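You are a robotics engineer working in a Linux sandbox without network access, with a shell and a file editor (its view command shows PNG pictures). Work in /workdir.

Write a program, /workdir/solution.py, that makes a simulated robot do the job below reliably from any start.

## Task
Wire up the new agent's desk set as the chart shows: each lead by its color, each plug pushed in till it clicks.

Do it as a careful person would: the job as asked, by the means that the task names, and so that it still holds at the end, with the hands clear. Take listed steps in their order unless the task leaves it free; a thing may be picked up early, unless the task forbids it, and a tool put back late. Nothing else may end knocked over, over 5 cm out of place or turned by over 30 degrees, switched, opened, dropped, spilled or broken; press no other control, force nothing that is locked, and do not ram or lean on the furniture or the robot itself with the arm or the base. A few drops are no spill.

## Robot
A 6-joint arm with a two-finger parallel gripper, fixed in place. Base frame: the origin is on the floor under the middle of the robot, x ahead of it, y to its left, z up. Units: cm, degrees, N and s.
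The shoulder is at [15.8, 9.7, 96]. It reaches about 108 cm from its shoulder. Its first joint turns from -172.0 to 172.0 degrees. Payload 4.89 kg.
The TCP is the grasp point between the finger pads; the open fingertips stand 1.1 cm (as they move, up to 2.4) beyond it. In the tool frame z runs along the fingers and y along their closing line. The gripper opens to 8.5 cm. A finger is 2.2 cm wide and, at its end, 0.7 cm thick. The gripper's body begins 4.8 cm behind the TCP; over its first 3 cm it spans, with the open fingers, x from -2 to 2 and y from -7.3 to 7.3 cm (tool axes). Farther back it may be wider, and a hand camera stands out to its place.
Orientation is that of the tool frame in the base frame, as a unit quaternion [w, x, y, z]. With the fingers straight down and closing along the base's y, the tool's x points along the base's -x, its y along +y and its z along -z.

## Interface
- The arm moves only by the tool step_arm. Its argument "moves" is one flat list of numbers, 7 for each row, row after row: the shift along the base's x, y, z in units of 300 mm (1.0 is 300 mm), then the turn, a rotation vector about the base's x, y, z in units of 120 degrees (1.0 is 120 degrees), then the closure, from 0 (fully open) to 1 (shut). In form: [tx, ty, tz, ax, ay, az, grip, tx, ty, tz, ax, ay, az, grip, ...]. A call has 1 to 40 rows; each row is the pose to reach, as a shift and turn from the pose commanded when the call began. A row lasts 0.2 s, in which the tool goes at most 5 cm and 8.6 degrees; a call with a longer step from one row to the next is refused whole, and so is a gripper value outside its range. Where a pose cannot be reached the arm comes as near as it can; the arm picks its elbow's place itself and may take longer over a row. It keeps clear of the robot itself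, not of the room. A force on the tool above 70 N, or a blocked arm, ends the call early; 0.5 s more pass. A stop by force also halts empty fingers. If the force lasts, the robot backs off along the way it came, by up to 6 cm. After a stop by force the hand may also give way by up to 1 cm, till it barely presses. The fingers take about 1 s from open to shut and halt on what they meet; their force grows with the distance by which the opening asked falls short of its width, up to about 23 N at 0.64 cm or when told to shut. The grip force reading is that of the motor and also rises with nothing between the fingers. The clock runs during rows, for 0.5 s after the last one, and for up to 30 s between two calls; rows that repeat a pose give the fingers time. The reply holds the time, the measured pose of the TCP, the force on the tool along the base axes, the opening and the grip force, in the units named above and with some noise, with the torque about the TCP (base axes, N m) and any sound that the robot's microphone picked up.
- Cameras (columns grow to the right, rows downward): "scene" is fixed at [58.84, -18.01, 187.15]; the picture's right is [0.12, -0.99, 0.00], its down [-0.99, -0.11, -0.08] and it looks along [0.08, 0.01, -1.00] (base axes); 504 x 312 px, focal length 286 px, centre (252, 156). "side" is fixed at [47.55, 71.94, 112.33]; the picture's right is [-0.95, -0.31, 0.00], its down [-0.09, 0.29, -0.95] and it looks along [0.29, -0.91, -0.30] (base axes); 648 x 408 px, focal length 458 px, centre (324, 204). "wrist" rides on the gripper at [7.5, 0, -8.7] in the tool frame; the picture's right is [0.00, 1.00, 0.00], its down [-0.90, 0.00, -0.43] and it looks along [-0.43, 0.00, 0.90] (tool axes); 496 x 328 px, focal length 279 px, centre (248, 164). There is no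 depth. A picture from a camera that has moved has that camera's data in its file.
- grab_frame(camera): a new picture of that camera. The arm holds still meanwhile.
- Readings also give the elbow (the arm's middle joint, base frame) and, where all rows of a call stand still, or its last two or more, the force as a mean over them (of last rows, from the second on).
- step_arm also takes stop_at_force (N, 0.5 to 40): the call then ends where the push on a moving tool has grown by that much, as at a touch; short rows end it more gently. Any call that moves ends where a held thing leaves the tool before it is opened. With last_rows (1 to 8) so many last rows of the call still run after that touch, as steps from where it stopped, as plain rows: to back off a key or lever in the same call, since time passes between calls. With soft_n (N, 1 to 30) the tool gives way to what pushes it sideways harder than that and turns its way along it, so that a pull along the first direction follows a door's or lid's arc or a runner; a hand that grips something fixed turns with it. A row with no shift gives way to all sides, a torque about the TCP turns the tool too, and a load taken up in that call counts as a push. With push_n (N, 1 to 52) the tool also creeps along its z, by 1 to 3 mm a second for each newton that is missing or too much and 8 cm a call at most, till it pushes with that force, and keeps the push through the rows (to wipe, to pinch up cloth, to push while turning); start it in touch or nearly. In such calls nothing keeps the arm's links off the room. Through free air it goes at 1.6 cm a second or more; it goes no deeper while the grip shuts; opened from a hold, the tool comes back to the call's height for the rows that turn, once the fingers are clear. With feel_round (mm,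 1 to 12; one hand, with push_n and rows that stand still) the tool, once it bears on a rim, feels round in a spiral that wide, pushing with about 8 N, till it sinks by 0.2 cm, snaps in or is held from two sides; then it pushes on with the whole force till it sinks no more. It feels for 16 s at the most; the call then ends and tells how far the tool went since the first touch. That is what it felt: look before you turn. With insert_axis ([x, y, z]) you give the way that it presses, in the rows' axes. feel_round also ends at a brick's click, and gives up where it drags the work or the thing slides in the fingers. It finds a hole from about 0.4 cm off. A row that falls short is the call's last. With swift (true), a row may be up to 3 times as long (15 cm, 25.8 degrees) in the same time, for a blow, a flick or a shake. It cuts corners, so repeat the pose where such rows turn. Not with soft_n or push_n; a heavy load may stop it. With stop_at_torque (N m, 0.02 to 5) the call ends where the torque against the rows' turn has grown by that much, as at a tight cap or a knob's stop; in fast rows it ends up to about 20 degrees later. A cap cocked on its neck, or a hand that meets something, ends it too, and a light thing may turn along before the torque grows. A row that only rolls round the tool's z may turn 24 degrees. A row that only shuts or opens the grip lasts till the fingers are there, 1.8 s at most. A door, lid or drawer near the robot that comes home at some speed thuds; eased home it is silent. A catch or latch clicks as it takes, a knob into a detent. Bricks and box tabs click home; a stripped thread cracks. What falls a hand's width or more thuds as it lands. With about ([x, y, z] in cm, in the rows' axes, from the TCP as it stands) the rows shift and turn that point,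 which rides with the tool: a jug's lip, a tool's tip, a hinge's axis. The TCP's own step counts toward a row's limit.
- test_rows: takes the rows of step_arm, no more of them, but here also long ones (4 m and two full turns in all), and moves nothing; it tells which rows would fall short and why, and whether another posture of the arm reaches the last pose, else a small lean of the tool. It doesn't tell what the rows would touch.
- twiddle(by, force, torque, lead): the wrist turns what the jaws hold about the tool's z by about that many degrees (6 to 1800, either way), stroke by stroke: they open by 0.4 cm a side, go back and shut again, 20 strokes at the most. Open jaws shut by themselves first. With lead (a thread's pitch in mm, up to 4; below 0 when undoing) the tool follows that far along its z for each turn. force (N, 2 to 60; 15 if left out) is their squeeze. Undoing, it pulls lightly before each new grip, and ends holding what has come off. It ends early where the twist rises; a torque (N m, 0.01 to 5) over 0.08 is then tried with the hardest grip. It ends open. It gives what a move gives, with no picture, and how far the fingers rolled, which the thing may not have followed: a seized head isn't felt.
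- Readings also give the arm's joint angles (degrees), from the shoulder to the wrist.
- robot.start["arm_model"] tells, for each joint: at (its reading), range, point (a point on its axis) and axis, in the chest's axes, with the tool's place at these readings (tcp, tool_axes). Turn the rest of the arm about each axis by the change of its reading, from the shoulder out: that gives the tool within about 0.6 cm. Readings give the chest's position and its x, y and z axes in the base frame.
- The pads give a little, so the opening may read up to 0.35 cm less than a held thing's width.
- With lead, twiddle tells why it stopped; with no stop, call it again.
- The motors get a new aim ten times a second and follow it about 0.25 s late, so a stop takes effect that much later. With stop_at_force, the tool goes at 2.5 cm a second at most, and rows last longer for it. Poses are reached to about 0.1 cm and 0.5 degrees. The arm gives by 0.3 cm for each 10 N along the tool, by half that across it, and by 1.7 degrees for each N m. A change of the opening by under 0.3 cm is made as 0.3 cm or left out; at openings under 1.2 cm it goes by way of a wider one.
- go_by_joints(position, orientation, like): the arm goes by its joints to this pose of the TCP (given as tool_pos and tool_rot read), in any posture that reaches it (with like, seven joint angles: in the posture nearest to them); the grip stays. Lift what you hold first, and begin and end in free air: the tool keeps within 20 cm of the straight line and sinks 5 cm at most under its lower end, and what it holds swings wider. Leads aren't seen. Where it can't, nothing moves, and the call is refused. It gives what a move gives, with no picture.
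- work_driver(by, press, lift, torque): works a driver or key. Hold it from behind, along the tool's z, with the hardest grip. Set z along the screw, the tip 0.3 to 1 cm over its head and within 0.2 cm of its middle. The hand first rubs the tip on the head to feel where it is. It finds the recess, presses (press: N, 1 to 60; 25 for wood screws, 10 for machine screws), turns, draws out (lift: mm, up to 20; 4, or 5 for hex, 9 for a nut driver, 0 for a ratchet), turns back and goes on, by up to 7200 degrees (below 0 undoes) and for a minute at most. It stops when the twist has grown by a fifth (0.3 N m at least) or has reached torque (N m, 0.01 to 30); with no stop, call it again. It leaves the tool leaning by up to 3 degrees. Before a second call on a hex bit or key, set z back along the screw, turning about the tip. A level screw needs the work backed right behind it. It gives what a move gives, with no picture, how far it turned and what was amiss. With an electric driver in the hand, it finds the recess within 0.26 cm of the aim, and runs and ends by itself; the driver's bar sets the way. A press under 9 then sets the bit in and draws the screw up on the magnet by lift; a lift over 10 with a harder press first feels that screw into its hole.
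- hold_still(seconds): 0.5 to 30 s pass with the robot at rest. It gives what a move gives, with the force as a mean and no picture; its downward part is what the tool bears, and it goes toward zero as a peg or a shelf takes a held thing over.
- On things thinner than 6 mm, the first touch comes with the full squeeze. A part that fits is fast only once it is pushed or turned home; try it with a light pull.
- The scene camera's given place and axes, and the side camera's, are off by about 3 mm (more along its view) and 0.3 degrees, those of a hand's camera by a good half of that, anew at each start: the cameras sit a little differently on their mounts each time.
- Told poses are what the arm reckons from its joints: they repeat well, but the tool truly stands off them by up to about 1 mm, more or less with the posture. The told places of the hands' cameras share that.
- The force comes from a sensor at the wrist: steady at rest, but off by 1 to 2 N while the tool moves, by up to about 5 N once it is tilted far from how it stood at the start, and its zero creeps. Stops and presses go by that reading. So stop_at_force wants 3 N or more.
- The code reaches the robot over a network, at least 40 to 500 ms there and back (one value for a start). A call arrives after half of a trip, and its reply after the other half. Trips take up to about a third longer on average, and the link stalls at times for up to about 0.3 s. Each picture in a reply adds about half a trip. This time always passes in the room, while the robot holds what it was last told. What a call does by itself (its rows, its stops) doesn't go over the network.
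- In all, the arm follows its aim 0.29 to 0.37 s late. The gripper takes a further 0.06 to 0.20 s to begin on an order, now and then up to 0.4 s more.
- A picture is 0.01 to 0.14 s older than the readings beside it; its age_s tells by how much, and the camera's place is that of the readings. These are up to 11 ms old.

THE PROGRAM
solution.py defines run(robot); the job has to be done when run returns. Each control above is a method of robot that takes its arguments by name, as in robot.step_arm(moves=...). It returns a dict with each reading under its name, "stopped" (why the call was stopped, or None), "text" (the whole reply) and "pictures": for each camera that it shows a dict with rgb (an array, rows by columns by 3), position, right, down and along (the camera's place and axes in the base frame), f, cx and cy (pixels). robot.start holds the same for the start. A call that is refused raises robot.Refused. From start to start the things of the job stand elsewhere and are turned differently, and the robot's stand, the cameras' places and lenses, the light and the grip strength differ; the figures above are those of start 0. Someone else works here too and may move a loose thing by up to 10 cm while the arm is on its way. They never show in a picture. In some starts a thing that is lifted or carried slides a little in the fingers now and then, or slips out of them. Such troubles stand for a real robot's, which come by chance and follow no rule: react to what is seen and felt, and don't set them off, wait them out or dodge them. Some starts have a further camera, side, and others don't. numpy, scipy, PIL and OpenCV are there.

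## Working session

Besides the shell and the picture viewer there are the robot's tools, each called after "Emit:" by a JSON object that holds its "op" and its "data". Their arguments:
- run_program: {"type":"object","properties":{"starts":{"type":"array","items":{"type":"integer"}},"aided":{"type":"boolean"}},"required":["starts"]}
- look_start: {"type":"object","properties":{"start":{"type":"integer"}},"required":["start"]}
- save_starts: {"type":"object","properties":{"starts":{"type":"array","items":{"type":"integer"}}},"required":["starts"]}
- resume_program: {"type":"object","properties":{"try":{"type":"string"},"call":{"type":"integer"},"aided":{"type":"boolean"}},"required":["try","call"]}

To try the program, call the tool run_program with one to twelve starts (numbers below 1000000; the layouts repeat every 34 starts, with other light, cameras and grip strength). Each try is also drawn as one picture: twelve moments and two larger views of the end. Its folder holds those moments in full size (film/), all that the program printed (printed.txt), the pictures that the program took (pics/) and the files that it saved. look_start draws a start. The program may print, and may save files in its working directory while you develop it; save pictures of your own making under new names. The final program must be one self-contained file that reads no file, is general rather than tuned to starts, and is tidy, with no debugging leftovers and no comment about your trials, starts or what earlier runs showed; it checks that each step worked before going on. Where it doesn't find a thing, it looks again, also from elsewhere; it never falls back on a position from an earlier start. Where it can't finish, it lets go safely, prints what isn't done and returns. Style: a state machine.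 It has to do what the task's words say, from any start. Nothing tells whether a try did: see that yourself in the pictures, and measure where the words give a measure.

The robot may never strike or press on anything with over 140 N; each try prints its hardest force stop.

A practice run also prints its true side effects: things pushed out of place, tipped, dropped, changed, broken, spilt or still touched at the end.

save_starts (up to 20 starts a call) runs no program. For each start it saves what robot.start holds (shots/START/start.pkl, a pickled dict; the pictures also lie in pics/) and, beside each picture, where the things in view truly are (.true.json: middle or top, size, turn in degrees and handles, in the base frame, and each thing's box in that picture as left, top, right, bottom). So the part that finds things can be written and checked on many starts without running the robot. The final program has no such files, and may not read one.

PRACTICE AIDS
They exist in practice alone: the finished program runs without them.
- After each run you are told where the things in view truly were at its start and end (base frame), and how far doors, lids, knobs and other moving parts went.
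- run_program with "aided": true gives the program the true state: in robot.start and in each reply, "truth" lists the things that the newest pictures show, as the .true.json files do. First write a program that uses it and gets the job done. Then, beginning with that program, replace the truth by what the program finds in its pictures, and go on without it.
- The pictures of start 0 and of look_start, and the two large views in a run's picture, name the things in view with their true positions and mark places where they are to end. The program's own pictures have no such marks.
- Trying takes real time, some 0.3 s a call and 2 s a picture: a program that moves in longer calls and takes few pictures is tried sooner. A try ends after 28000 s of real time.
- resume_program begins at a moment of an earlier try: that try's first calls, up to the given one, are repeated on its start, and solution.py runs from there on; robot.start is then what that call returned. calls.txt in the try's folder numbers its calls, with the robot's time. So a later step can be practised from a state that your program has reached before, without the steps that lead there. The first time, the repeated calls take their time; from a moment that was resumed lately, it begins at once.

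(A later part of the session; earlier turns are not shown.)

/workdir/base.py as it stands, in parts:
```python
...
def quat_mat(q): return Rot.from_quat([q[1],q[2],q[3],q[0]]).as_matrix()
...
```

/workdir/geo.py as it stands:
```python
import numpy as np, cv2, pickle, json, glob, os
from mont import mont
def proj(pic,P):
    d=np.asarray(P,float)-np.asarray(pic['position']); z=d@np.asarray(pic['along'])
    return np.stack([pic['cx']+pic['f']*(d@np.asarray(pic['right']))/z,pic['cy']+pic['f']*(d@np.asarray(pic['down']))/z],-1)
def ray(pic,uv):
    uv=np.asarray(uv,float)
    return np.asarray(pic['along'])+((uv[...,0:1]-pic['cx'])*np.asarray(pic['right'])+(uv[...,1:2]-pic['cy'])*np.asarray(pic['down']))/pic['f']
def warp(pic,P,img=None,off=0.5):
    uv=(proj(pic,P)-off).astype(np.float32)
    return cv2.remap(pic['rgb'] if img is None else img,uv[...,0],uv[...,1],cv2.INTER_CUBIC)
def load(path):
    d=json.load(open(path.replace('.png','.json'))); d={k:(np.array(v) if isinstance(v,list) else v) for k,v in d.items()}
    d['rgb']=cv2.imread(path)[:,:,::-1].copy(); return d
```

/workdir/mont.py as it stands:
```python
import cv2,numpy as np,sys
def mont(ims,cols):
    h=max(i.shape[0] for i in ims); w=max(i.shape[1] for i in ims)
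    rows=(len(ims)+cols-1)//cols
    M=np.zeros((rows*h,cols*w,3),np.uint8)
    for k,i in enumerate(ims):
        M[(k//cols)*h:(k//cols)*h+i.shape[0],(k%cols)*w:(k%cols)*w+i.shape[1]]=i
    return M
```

View /workdir/v/a.png

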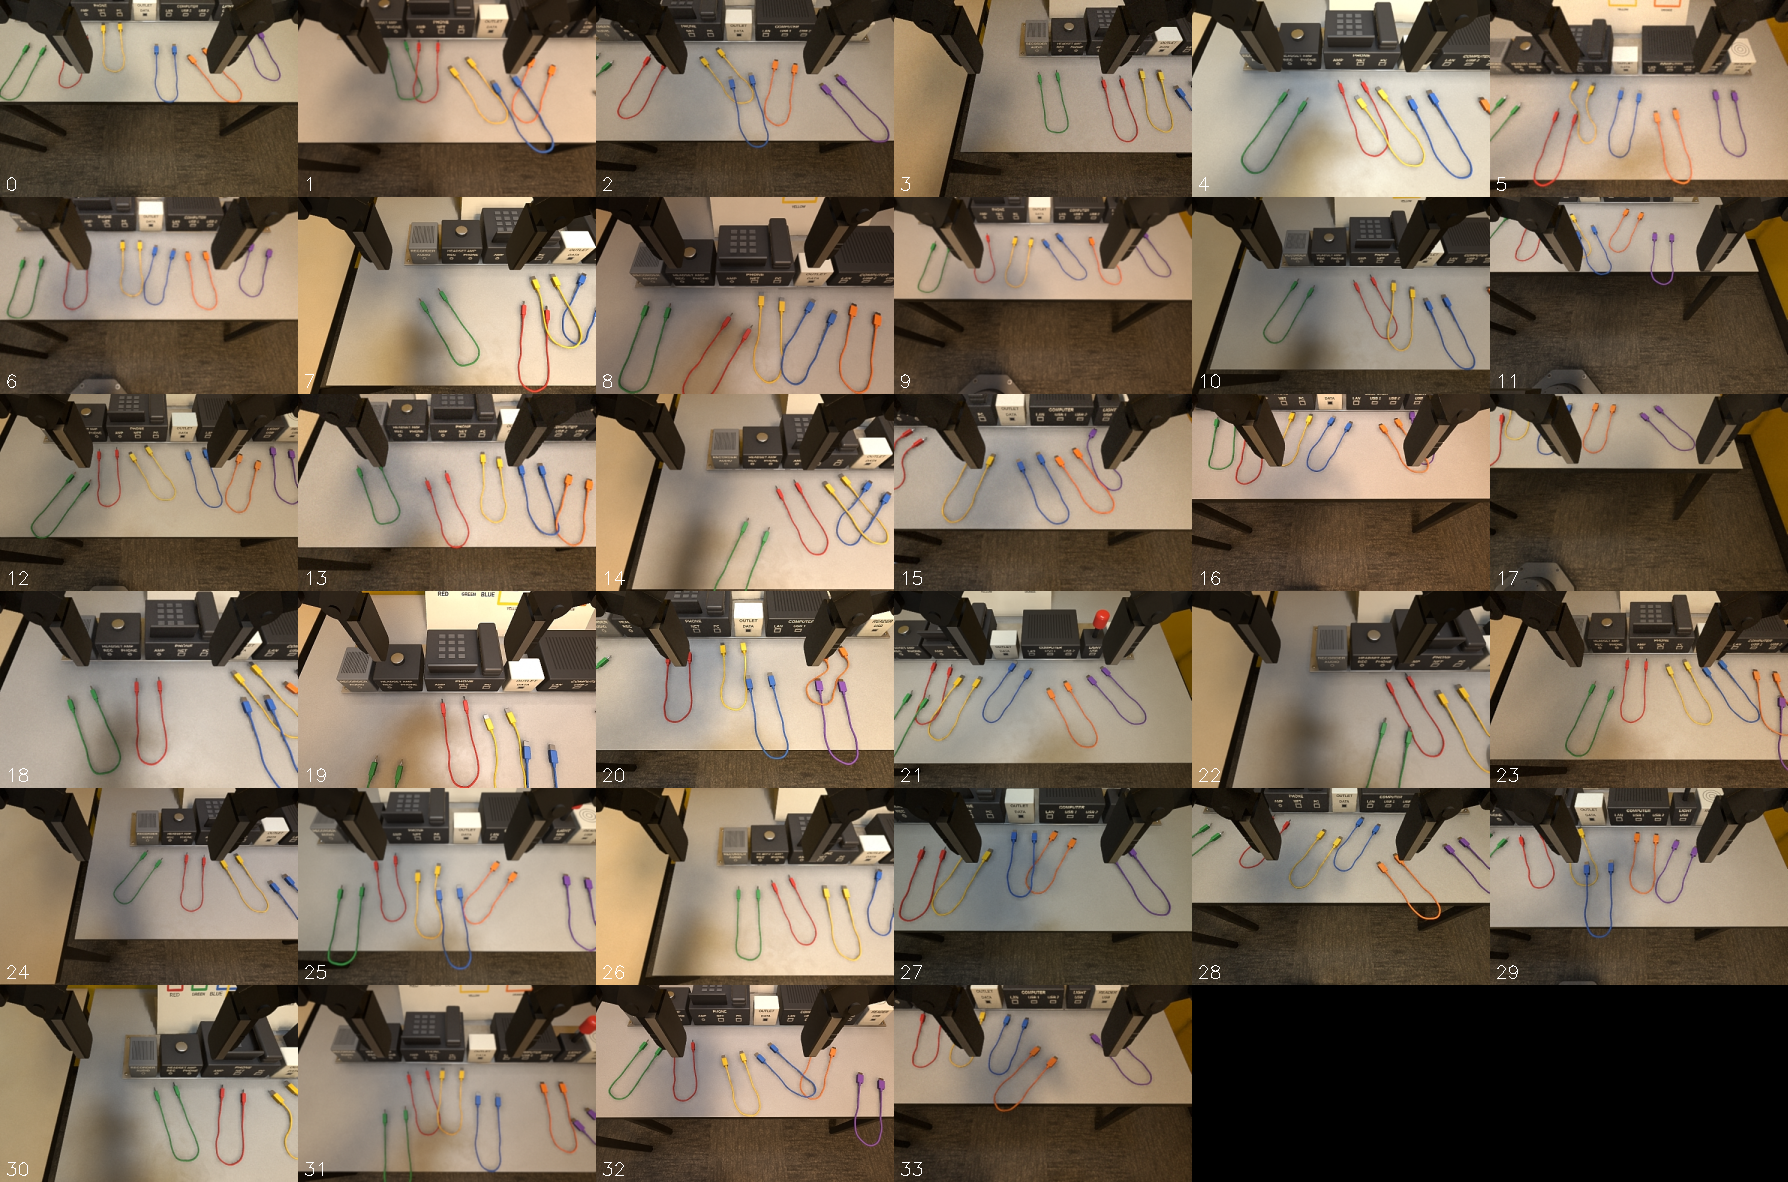

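Emit:
{"op": "run_program", "data": {"starts": [1,8,15,20,24,31]}}

```text
start 1: the program ran to its end; ended at 20 s after 20 calls; force stops 0; side effects: none; picture: runs/006_start1/film.png
truly, at the start (base frame, cm): red lead middle [61.9, -6.4, 74.4]; red plug middle [73.1, -3.5, 74.6], turned -88.0 degrees; red plug middle [73.1, -9.4, 74.5], turned -91.0 degrees; green lead middle [62.0, -0.6, 74.4]; green plug middle [71.5, 6.1, 74.5], turned -70.0 degrees; green plug middle [73.6, 0.5, 74.5], turned -71.0 degrees; blue lead middle [49.0, -32.4, 74.4]; blue plug middle [58.4, -25.5, 74.6], turned -70.0 degrees; blue plug middle [60.5, -31.3, 74.8], turned -69.0 degrees; yellow lead middle [55.4, -22.3, 74.3]; yellow plug middle [63.4, -14.2, 74.6], turned -57.0 degrees; yellow plug middle [66.6, -19.2, 74.6], turned -57.0 degrees; purple lead middle [48.2, -62.0, 74.3]; purple plug middle [55.6, -53.4, 74.5], turned -56.0 degrees; purple plug middle [59.0, -58.4, 74.5], turned -56.0 degrees; orange lead middle [55.9, -34.3, 74.3]
truly, at the end (base frame, cm): red lead middle [61.9, -6.4, 74.4]; red plug middle [73.1, -3.5, 74.6], turned -88.0 degrees; red plug middle [73.1, -9.4, 74.5], turned -91.0 degrees; green lead middle [62.0, -0.6, 74.4]; green plug middle [71.5, 6.1, 74.5], turned -70.0 degrees; green plug middle [73.6, 0.5, 74.5], turned -71.0 degrees; blue lead middle [49.0, -32.4, 74.4]; blue plug middle [58.4, -25.5, 74.6], turned -70.0 degrees; blue plug middle [60.5, -31.3, 74.8], turned -69.0 degrees; yellow lead middle [55.4, -22.3, 74.3]; yellow plug middle [63.4, -14.2, 74.6], turned -57.0 degrees; yellow plug middle [66.6, -19.2, 74.6], turned -57.0 degrees; purple lead middle [48.2, -62.0, 74.3]; purple plug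 middle [55.6, -53.4, 74.5], turned -56.0 degrees; purple plug middle [59.0, -58.4, 74.5], turned -56.0 degrees; orange lead middle [55.9, -34.3, 74.3]

start 8: the program ran to its end; ended at 20 s after 20 calls; force stops 0; side effects: none; picture: runs/006_start8/film.png
truly, at the start (base frame, cm): red lead middle [50.4, -10.1, 74.3]; red plug middle [61.5, -13.5, 74.5], turned -122.0 degrees; red plug middle [58.4, -18.6, 74.5], turned -122.0 degrees; green lead middle [53.1, 6.3, 74.3]; green plug middle [64.6, 8.1, 74.5], turned -96.0 degrees; green plug middle [64.0, 2.2, 74.5], turned -96.0 degrees; blue lead middle [54.4, -31.6, 74.4]; blue plug middle [65.4, -35.1, 74.6], turned -124.0 degrees; blue plug middle [62.2, -40.2, 74.6], turned -123.0 degrees; yellow lead middle [55.3, -23.7, 74.3]; yellow plug middle [67.1, -22.3, 74.6], turned -95.0 degrees; yellow plug middle [65.5, -27.7, 74.6], turned -97.0 degrees; purple lead middle [57.3, -67.4, 74.3]; purple plug middle [68.4, -65.2, 74.5], turned -94.0 degrees; purple plug middle [68.0, -71.2, 74.5], turned -94.0 degrees; orange lead middle [52.9, -44.4, 74.3]
truly, at the end (base frame, cm): red lead middle [50.4, -10.1, 74.3]; red plug middle [61.5, -13.5, 74.5], turned -122.0 degrees; red plug middle [58.4, -18.6, 74.5], turned -122.0 degrees; green lead middle [53.1, 6.3, 74.3]; green plug middle [64.6, 8.1, 74.5], turned -96.0 degrees; green plug middle [64.0, 2.2, 74.5], turned -96.0 degrees; blue lead middle [54.4, -31.6, 74.4]; blue plug middle [65.4, -35.1, 74.6], turned -124.0 degrees; blue plug middle [62.2, -40.2, 74.6], turned -123.0 degrees; yellow lead middle [55.3, -23.7, 74.3]; yellow plug middle [67.1, -22.3, 74.6], turned -95.0 degrees; yellow plug middle [65.5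, -27.7, 74.6], turned -97.0 degrees; purple lead middle [57.3, -67.4, 74.3]; purple plug middle [68.4, -65.2, 74.5], turned -94.0 degrees; purple plug middle [68.0, -71.2, 74.5], turned -94.0 degrees; orange lead middle [52.9, -44.4, 74.3]

start 15: the program ran to its end; ended at 22 s after 20 calls; force stops 0; side effects: none; picture: runs/006_start15/film.png
truly, at the start (base frame, cm): red lead middle [61.7, 1.4, 74.3]; red plug middle [73.7, 1.8, 74.5], turned -130.0 degrees; red plug middle [69.9, -2.8, 74.5], turned -130.0 degrees; green lead middle [54.5, 6.4, 74.3]; green plug middle [65.3, 10.8, 74.5], turned -83.0 degrees; green plug middle [66.0, 4.8, 74.5], turned -83.0 degrees; blue lead middle [52.3, -41.1, 74.3]; blue plug middle [61.3, -33.7, 74.6], turned -66.0 degrees; blue plug middle [63.7, -39.2, 74.6], turned -66.0 degrees; yellow lead middle [53.0, -19.3, 74.3]; yellow plug middle [64.6, -19.3, 74.6], turned -105.0 degrees; yellow plug middle [63.0, -25.1, 74.6], turned -105.0 degrees; purple lead middle [61.7, -56.7, 74.3]; purple plug middle [73.5, -55.2, 74.5], turned -121.0 degrees; purple plug middle [70.4, -60.4, 74.5], turned -121.0 degrees; orange lead middle [54.6, -52.4, 74.3]
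truly, at the end (base frame, cm): red lead middle [61.7, 1.4, 74.3]; red plug middle [73.7, 1.8, 74.5], turned -130.0 degrees; red plug middle [69.9, -2.8, 74.5], turned -130.0 degrees; green lead middle [54.5, 6.4, 74.3]; green plug middle [65.3, 10.8, 74.5], turned -83.0 degrees; green plug middle [66.0, 4.8, 74.5], turned -83.0 degrees; blue lead middle [52.3, -41.1, 74.3]; blue plug middle [61.3, -33.7, 74.6], turned -66.0 degrees; blue plug middle [63.7, -39.2, 74.6], turned -66.0 degrees; yellow lead middle [53.0, -19.3, 74.3]; yellow plug middle [64.6, -19.3, 74.6], turned -105.0 degrees; yellow plug middle [63.0, -25.1, 74.6], turned -105.0 degrees; purple lead middle [61.7, -56.7, 74.3]; purple plug middle [73.5, -55.2, 74.5], turned -121.0 degrees; purple plug middle [70.4, -60.4, 74.5], turned -121.0 degrees; orange lead middle [54.6, -52.4, 74.3]

start 20: the program ran to its end; ended at 23 s after 20 calls; force stops 0; side effects: none; picture: runs/006_start20/film.png
truly, at the start (base frame, cm): red lead middle [52.9, -17.2, 74.3]; red plug middle [63.6, -12.7, 74.5], turned -82.0 degrees; red plug middle [64.4, -18.6, 74.5], turned -82.0 degrees; green lead middle [54.6, 13.8, 74.3]; green plug middle [65.7, 10.5, 74.5], turned -121.0 degrees; green plug middle [62.6, 5.4, 74.5], turned -121.0 degrees; blue lead middle [44.9, -40.3, 74.3]; blue plug middle [55.4, -35.6, 74.6], turned -81.0 degrees; blue plug middle [56.4, -41.6, 74.6], turned -81.0 degrees; yellow lead middle [56.0, -31.7, 74.3]; yellow plug middle [66.7, -28.1, 74.6], turned -82.0 degrees; yellow plug middle [67.5, -34.1, 74.6], turned -82.0 degrees; purple lead middle [43.7, -56.5, 74.3]; purple plug middle [54.8, -53.9, 74.5], turned -92.0 degrees; purple plug middle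 [54.5, -59.9, 74.5], turned -92.0 degrees; orange lead middle [55.9, -56.5, 74.4]
truly, at the end (base frame, cm): red lead middle [52.9, -17.2, 74.3]; red plug middle [63.6, -12.7, 74.5], turned -82.0 degrees; red plug middle [64.4, -18.6, 74.5], turned -82.0 degrees; green lead middle [54.6, 13.8, 74.3]; green plug middle [65.7, 10.5, 74.5], turned -121.0 degrees; green plug middle [62.6, 5.4, 74.5], turned -121.0 degrees; blue lead middle [44.9, -40.3, 74.3]; blue plug middle [55.4, -35.6, 74.6], turned -81.0 degrees; blue plug middle [56.4, -41.6, 74.6], turned -81.0 degrees; yellow lead middle [56.0, -31.7, 74.3]; yellow plug middle [66.7, -28.1, 74.6], turned -82.0 degrees; yellow plug middle [67.5, -34.1, 74.6], turned -82.0 degrees; purple lead middle [43.7, -56.5, 74.3]; purple plug middle [54.8, -53.9, 74.5], turned -92.0 degrees; purple plug middle [54.5, -59.9, 74.5], turned -92.0 degrees; orange lead middle [55.9, -56.5, 74.4]

start 24: the program ran to its end; ended at 22 s after 20 calls; force stops 0; side effects: none; picture: runs/006_start24/film.png
truly, at the start (base frame, cm): red lead middle [64.4, 12.1, 74.3]; red plug middle [76.0, 13.0, 74.5], turned -101.0 degrees; red plug middle [74.9, 7.1, 74.5], turned -101.0 degrees; green lead middle [66.3, 31.3, 74.3]; green plug middle [77.3, 27.7, 74.5], turned -123.0 degrees; green plug middle [74.0, 22.6, 74.5], turned -123.0 degrees; blue lead middle [55.7, -21.0, 74.3]; blue plug middle [64.8, -13.9, 74.6], turned -67.0 degrees; blue plug middle [67.1, -19.4, 74.6], turned -67.0 degrees; yellow lead middle [63.9, -5.8, 74.3]; yellow plug middle [73.5, 0.6, 74.6], turned -71.0 degrees; yellow plug middle [75.4, -5.1, 74.6], turned -71.0 degrees; purple lead middle [60.7, -49.1, 74.3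]; purple plug middle [72.1, -48.6, 74.5], turned -103.0 degrees; purple plug middle [70.7, -54.4, 74.5], turned -103.0 degrees; orange lead middle [65.2, -34.5, 74.3]
truly, at the end (base frame, cm): red lead middle [64.4, 12.1, 74.3]; red plug middle [76.0, 13.0, 74.5], turned -101.0 degrees; red plug middle [74.9, 7.1, 74.5], turned -101.0 degrees; green lead middle [66.3, 31.3, 74.3]; green plug middle [77.3, 27.7, 74.5], turned -123.0 degrees; green plug middle [74.0, 22.6, 74.5], turned -123.0 degrees; blue lead middle [55.7, -21.0, 74.3]; blue plug middle [64.8, -13.9, 74.6], turned -67.0 degrees; blue plug middle [67.1, -19.4, 74.6], turned -67.0 degrees; yellow lead middle [63.9, -5.8, 74.3]; yellow plug middle [73.5, 0.6, 74.6], turned -71.0 degrees; yellow plug middle [75.4, -5.1, 74.6], turned -71.0 degrees; purple lead middle [60.7, -49.1, 74.3]; purple plug middle [72.1, -48.6, 74.5], turned -103.0 degrees; purple plug middle [70.7, -54.4, 74.5], turned -103.0 degrees; orange lead middle [65.2, -34.5, 74.3]

start 31: the program ran to its end; ended at 25 s after 20 calls; force stops 0; side effects: none; picture: runs/006_start31/film.png
truly, at the start (base frame, cm): red lead middle [60.4, -8.5, 74.3]; red plug middle [70.5, -2.7, 74.5], turned -75.0 degrees; red plug middle [72.0, -8.5, 74.5], turned -76.0 degrees; green lead middle [47.2, -1.8, 74.3]; green plug middle [57.8, 3.1, 74.5], turned -80.0 degrees; green plug middle [58.8, -2.9, 74.5], turned -80.0 degrees; blue lead middle [51.9, -26.2, 74.3]; blue plug middle [63.3, -24.2, 74.6], turned -95.0 degrees; blue plug middle [62.8, -30.2, 74.6], turned -95.0 degrees; yellow lead middle [60.7, -15.8, 74.5]; yellow plug middle [71.8, -13.3, 74.6], turned -94.0 degrees; yellow plug middle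 [71.9, -19.6, 74.6], turned -96.0 degrees; purple lead middle [47.8, -60.4, 74.3]; purple plug middle [55.6, -52.1, 74.5], turned -59.0 degrees; purple plug middle [58.7, -57.3, 74.5], turned -59.0 degrees; orange lead middle [56.2, -47.6, 74.3]
truly, at the end (base frame, cm): red lead middle [60.4, -8.5, 74.3]; red plug middle [70.5, -2.7, 74.5], turned -75.0 degrees; red plug middle [72.0, -8.5, 74.5], turned -76.0 degrees; green lead middle [47.2, -1.8, 74.3]; green plug middle [57.8, 3.1, 74.5], turned -80.0 degrees; green plug middle [58.8, -2.9, 74.5], turned -80.0 degrees; blue lead middle [51.9, -26.2, 74.3]; blue plug middle [63.3, -24.2, 74.6], turned -95.0 degrees; blue plug middle [62.8, -30.2, 74.6], turned -95.0 degrees; yellow lead middle [60.7, -15.8, 74.5]; yellow plug middle [71.8, -13.3, 74.6], turned -94.0 degrees; yellow plug middle [71.9, -19.6, 74.6], turned -96.0 degrees; purple lead middle [47.8, -60.4, 74.3]; purple plug middle [55.6, -52.1, 74.5], turned -59.0 degrees; purple plug middle [58.7, -57.3, 74.5], turned -59.0 degrees; orange lead middle [56.2, -47.6, 74.3]
```

```bash
cd /workdir; python3 -c "
from mont import *
import pickle
ims=[]
for s in [1,8,20,31]:
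  L=pickle.load(open(f'runs/006_start{s}/log.pkl','rb'))
  for i in [0,1,3,7]:
    ims.append(L[i]['pic']['rgb'][::-1,::-1,::-1].copy())
cv2.imwrite('v/a.png',mont(ims,4))
"
```

```text
(no output)
```

View /workdir/v/a.png

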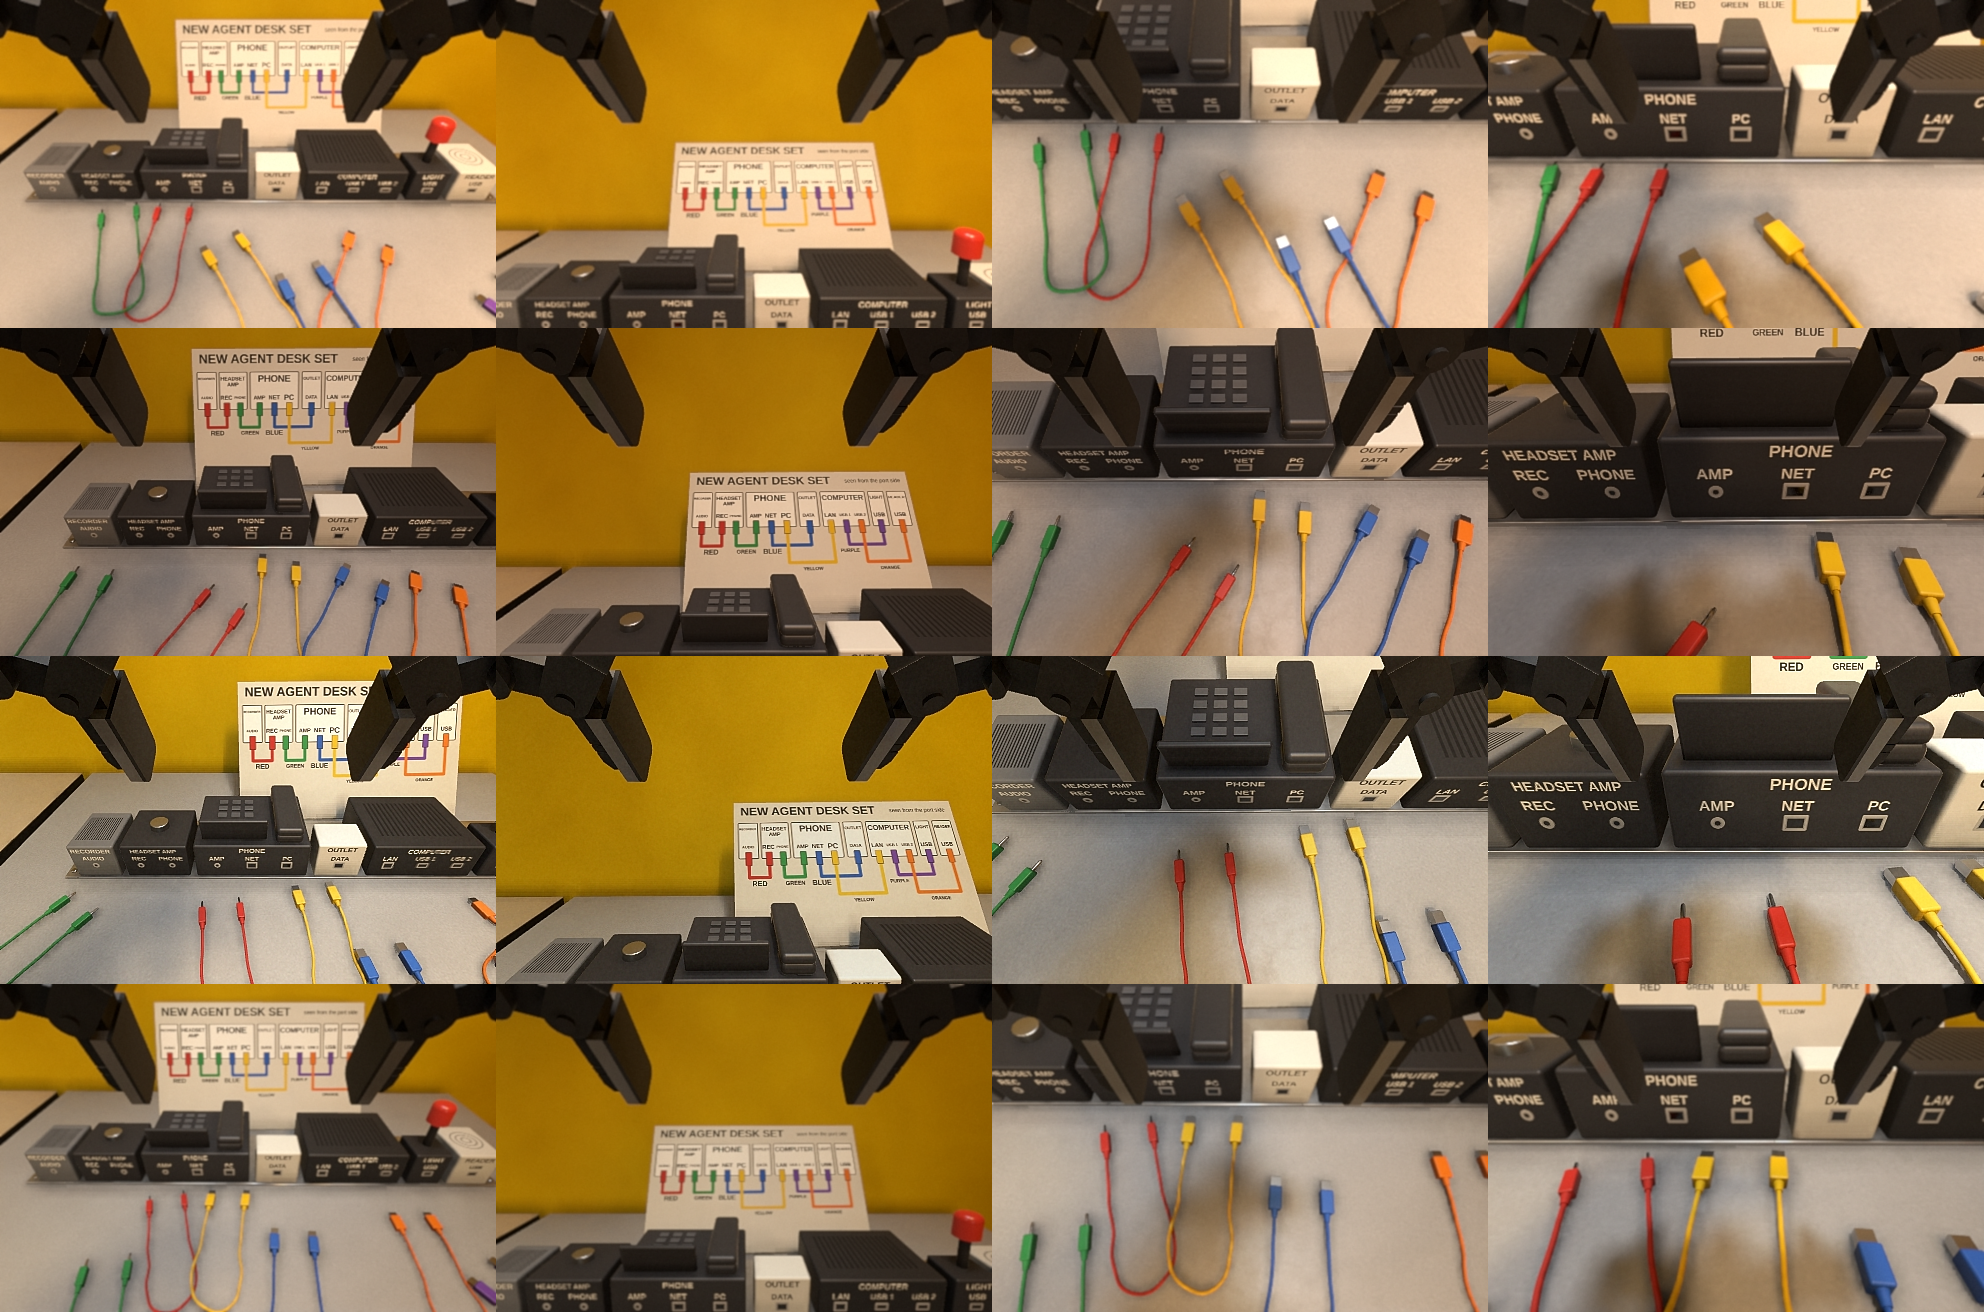

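```bash
cd /workdir; cat > colstat.py <<'E'
from geo import *
import matplotlib; matplotlib.use('Agg'); import matplotlib.pyplot as plt
def truth(s):
    T={}
    for c in ['scene','side','wrist']:
        for t in json.load(open(f'shots/{s}/pics/000_{c}.true.json'))['things']: T[(t['name'],tuple(t['centre']))]=t
    T=list(T.values()); out=[]
    for t in T:
        if 'plug' in t['name']:
            y=np.radians(t['yaw']+90); c=np.array(t['centre']); k=t['name'].split()[0]
            c=c-{'red':.25,'green':.25,'blue':.2,'yellow':.2,'purple':0}[k]*np.array([np.cos(y),np.sin(y),0])
            out.append((k,c,t['yaw']+90))
        if t['name']=='orange lead':
            C=np.array(t['corners']); E=C[np.argsort(-C[:,0])[:2]]; d=E[0]-E[1]; n=np.array([-d[1],d[0],0]); n/=np.linalg.norm(n); n*=np.sign(n[0])
            for e in E: out.append(('orange',e+2.3*n,np.degrees(np.arctan2(n[1],n[0]))))
    return out
if __name__=='__main__':
  pics=[(s,load(f'shots/{s}/pics/000_wrist.png')) for s in range(34)]
  for s in [1,8,15,20,24,31]:
    pics+=[(s,l['pic']) for l in pickle.load(open(f'runs/006_start{s}/log.pkl','rb'))[2:]]
  pics+=[(0,l['pic']) for l in pickle.load(open(f'runs/003_start0/log.pkl','rb')) if l['cam']=='wrist']
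  fig,ax=plt.subplots(1,3,figsize=(19,7))
  for s,p in pics:
    im=p['rgb']; tr=truth(s)
    lum=im.mean(-1)
    for k,c,y in tr:
        u,v=proj(p,c+[0,0,0.5])
        if not(8<u<488 and 8<v<200): continue
        col=im[int(v)-1:int(v)+1,int(u)-1:int(u)+1].reshape(-1,3).mean(0)
        r=int(2.5*p['f']/np.linalg.norm(c-p['position']))
        bg=np.median(im[max(0,int(v)-r):int(v)+r,max(0,int(u)-r):int(u)+r].reshape(-1,3),0)
        l=np.log((col+4)/(bg+4)); kk={'yellow':'gold'}.get(k,k)
        ax[0].plot(l[0]-l[1],l[1]-l[2],'.',color=kk)
        l2=np.log(col+4); ax[1].plot(l2[0]-l2[1],l2[1]-l2[2],'.',color=kk)
        l3=np.log(bg+4); ax[1].plot(l3[0]-l3[1],l3[1]-l3[2],'.',color='k')
        ax[2].plot(l[0],l[2],'.',color=kk)
  for a in ax:a.grid()
  plt.tight_layout(); plt.savefig('v/a.png',dpi=80)
E
python3 colstat.py; python3 -c "
from geo import *
ims=[cv2.imread(f'shots/{s}/pics/000_wrist.png') for s in range(34)]
M=np.median(np.array(ims),0).astype(np.uint8)
A=cv2.resize(M[190:290,90:170],None,fx=8,fy=8,interpolation=cv2.INTER_CUBIC);B=cv2.resize(M[190:290,326:406],None,fx=8,fy=8,interpolation=cv2.INTER_CUBIC)
cv2.imwrite('v/b.png',np.hstack([A,B]))
"
```

```text
Traceback (most recent call last):
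  File "/workdir/colstat.py", line 2, in <module>
    import matplotlib; matplotlib.use('Agg'); import matplotlib.pyplot as plt
    ^^^^^^^^^^^^^^^^^
ModuleNotFoundError: No module named 'matplotlib'
```

View /workdir/v/a.png

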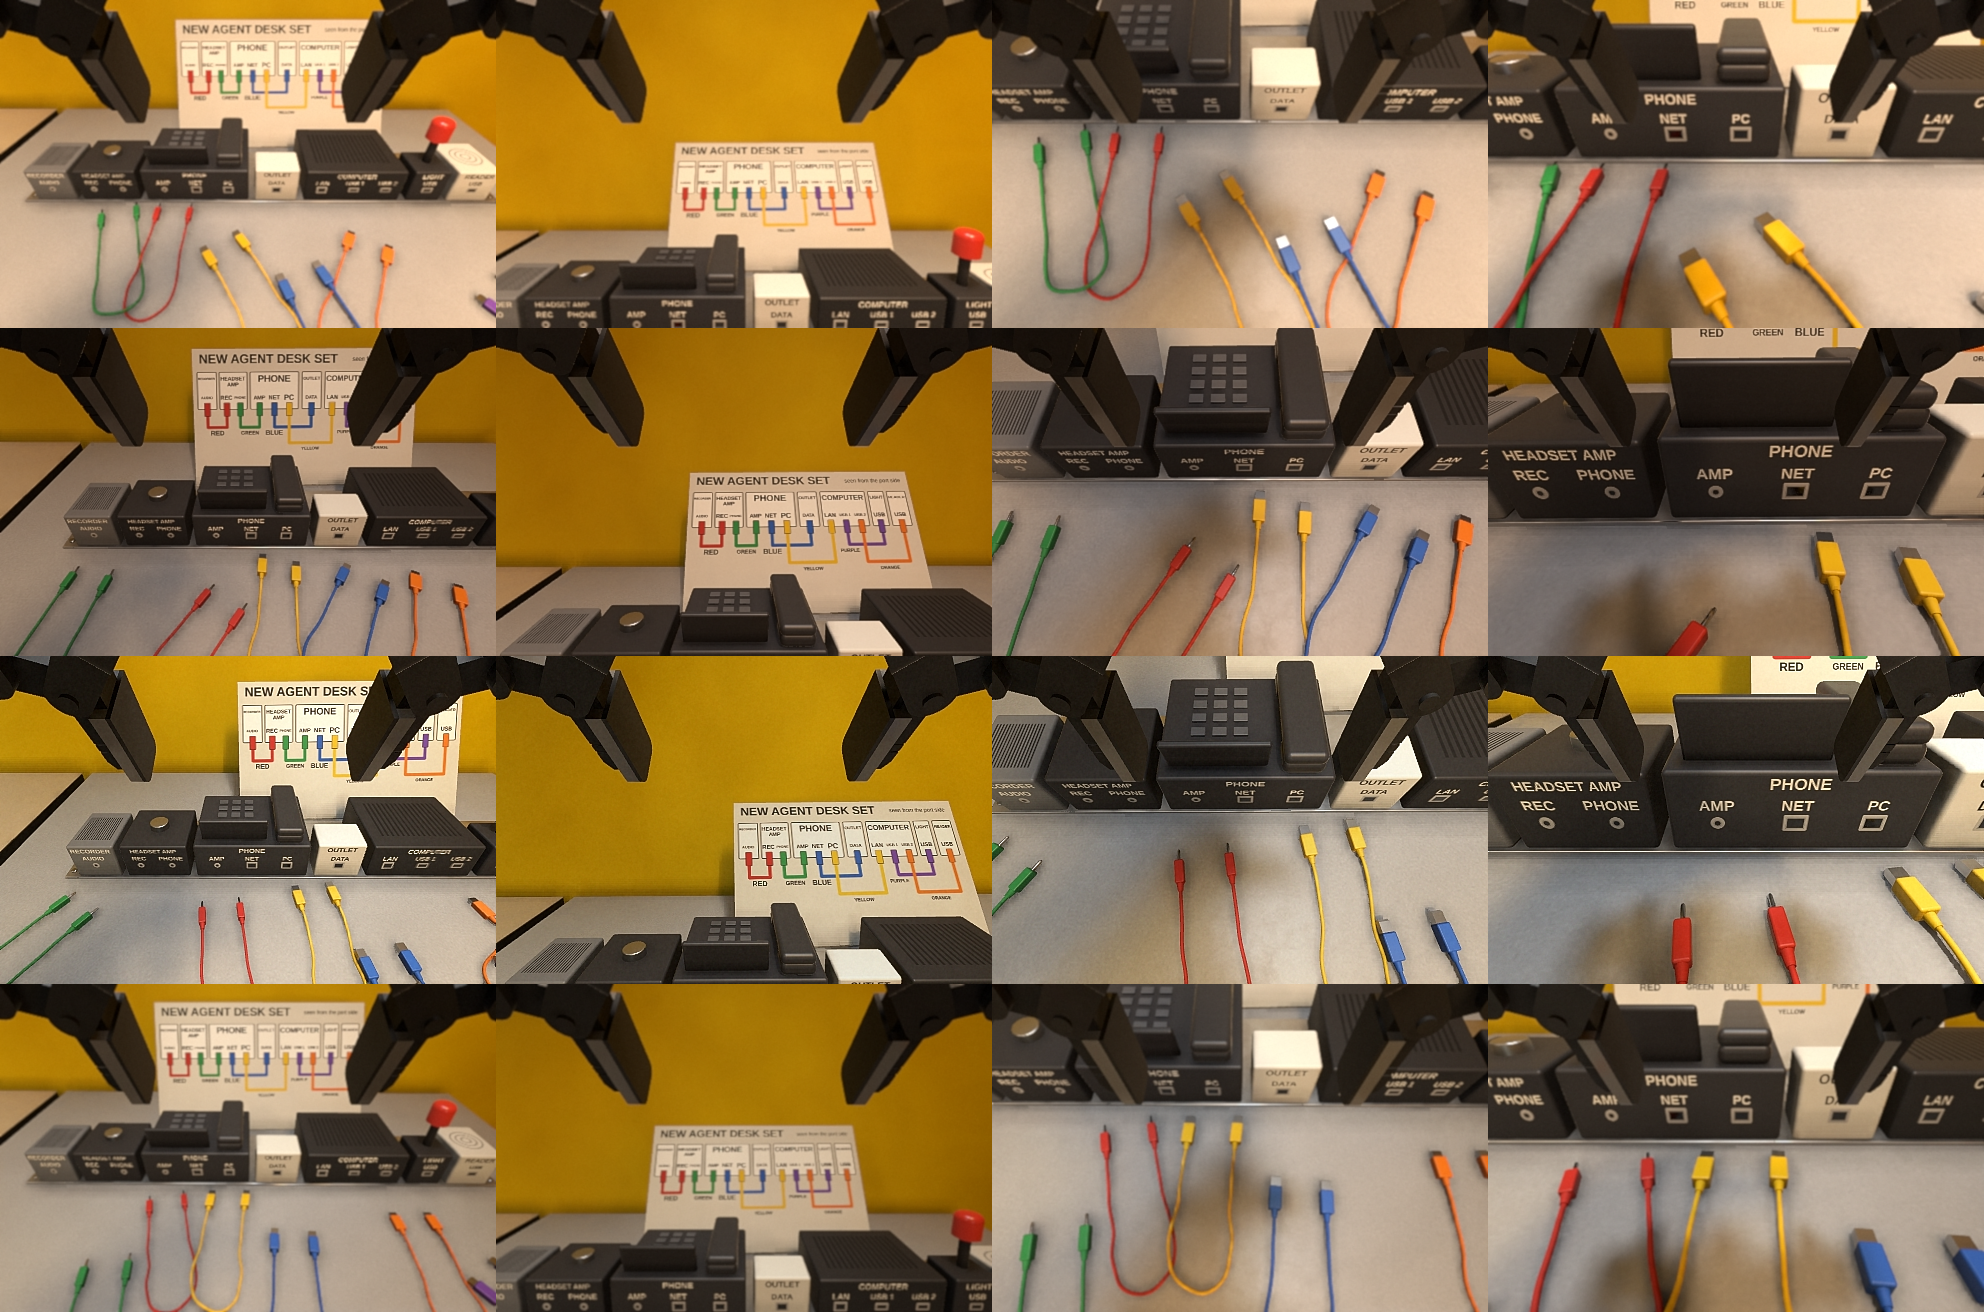

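```bash
cd /workdir; cat >> geo.py <<'E'
COL=dict(red=(0,0,220),green=(0,160,0),blue=(255,80,0),yellow=(0,200,220),purple=(180,0,140),orange=(0,120,255),k=(0,0,0))
class Plot:
    def __init__(s,x0,x1,y0,y1,n=600,g=0.5):
        s.b=(x0,x1,y0,y1); s.n=n; s.im=np.full((n,n,3),255,np.uint8)
        for x in np.arange(np.ceil(x0/g)*g,x1,g): cv2.line(s.im,s.q(x,y0),s.q(x,y1),(200,200,200)); cv2.putText(s.im,'%g'%x,s.q(x,y0),0,.4,(0,0,0))
        for y in np.arange(np.ceil(y0/g)*g,y1,g): cv2.line(s.im,s.q(x0,y),s.q(x1,y),(200,200,200)); cv2.putText(s.im,'%g'%y,s.q(x0,y),0,.4,(0,0,0))
    def q(s,x,y): x0,x1,y0,y1=s.b; return int((x-x0)/(x1-x0)*s.n),int((y1-y)/(y1-y0)*s.n)-2
    def dot(s,x,y,c,r=2): cv2.circle(s.im,s.q(x,y),r,COL.get(c,c),-1)
E
python3 - <<'E'
import re
s=open('/workdir/colstat.py').read()
s=s.replace("import matplotlib; matplotlib.use('Agg'); import matplotlib.pyplot as plt\n","")
s=s.replace("fig,ax=plt.subplots(1,3,figsize=(19,7))","ax=[Plot(-1.5,2,-1.5,2.2),Plot(-1,1,-1,1,g=.25)]")
i=s.index("        l=np.log((col+4)")
s=s[:i]+'''        l=np.log((col+4)/(bg+4))
        ax[0].dot(l[0]-l[1],l[1]-l[2],k)
        q=(col+4)/(bg+4); q/=q.max()
        ax[1].dot(q[0]-(q[1]+q[2])/2,(q[1]-q[2])*.866,k)
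  cv2.imwrite('v/a.png',np.hstack([a.im for a in ax]))
'''
open('/workdir/colstat.py','w').write(s)
E
python3 colstat.py
```

```text
(no output)
```

View /workdir/v/a.png

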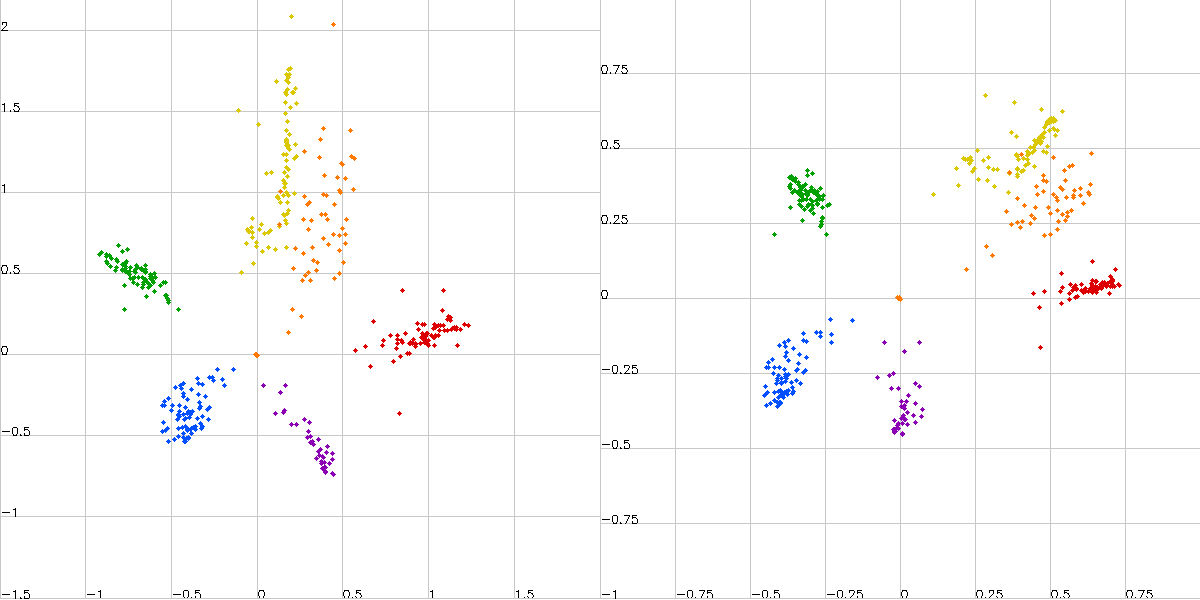

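View /workdir/v/b.png

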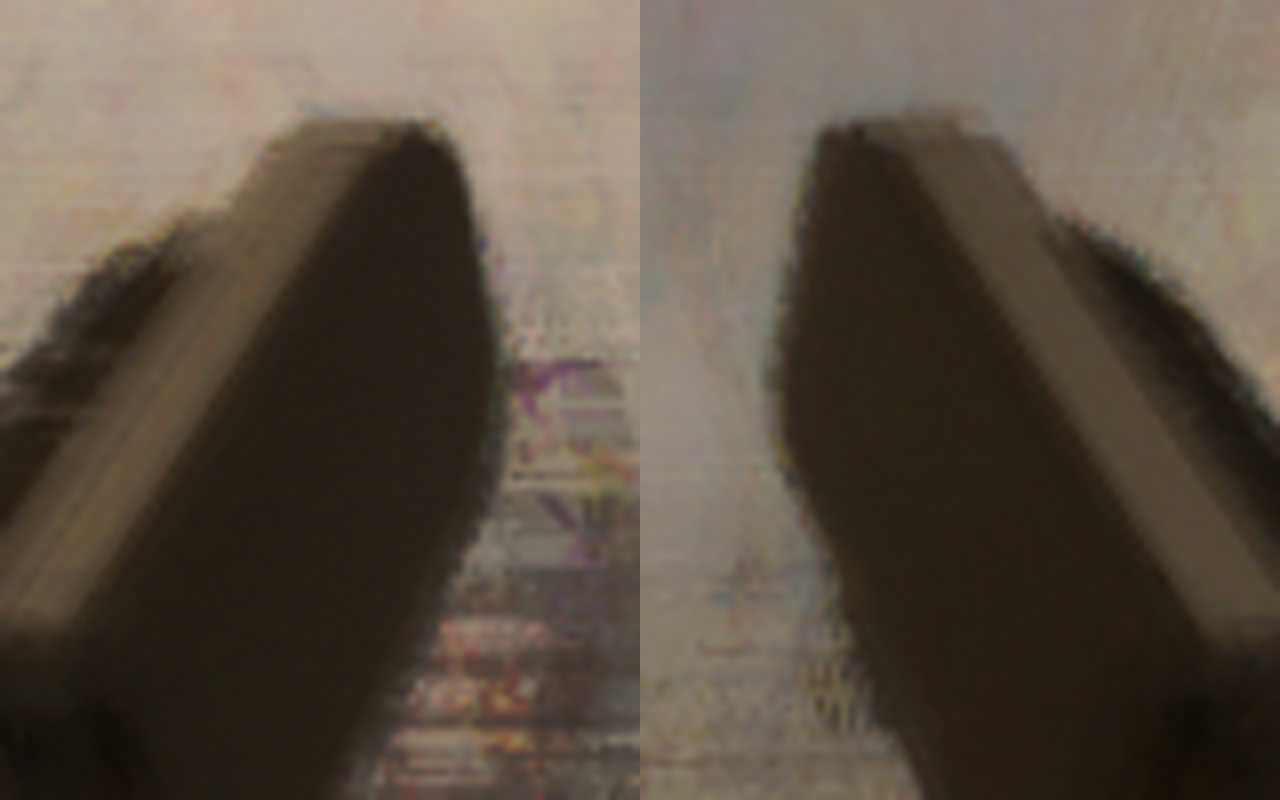

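```bash
cd /workdir; python3 -c "
from geo import *
from base import quat_mat
cs=[];As=[]
for s in range(34):
    st=pickle.load(open(f'shots/{s}/start.pkl','rb')); p=st['pictures']['wrist']; R=quat_mat(st['tool_rot'])
    cs.append(R.T@(np.array(p['position'])-st['tool_pos'])); As.append(np.array([p['right'],p['down'],p['along']])@R)
print(np.mean(cs,0),np.std(cs,0)); print(np.mean(As,0).round(4),np.std(As,0).round(4))
c=np.mean(cs,0);A=np.mean(As,0); pic=dict(position=c,right=A[0],down=A[1],along=A[2],f=278.9,cx=248,cy=164)
for X,Y in [(430,122),(455,155),(502,370),(495,470),(340,790),(400,130),(75,620),(310,120)]:
    r=ray(pic,np.array([90+X/8,190+Y/8])); print((c+r*(-4.25-c[1])/r[1]).round(2))
for X,Y in [(825,125),(772,370),(780,460),(915,790),(865,130),(1195,625)]:
    r=ray(pic,np.array([326+(X-640)/8,190+Y/8])); print((c+r*(4.25-c[1])/r[1]).round(2))
"
```

```text
[ 7.50354143e+00  7.03980237e-03 -8.83501985e+00] [0.01561863 0.02042027 0.02307811]
[[-0.      1.     -0.    ]
 [-0.9027 -0.     -0.4302]
 [-0.4302 -0.      0.9027]] [[0.0011 0.     0.0009]
 [0.0005 0.0009 0.001 ]
 [0.001  0.0011 0.0005]]
[ 1.08 -4.25  0.72]
[ 0.73 -4.25  0.94]
[-0.77 -4.25  1.03]
[-1.2  -4.25  0.7 ]
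[-1.07 -4.25 -1.53]
[ 1.27 -4.25  0.37]
[ 1.39 -4.25 -2.9 ]
[ 1.9  -4.25 -0.48]
[0.89 4.25 0.98]
[-0.81  4.25  1.07]
[-1.18  4.25  0.76]
[-1.28  4.25 -1.35]
[1.18 4.25 0.5 ]
[ 1.34  4.25 -2.88]
```

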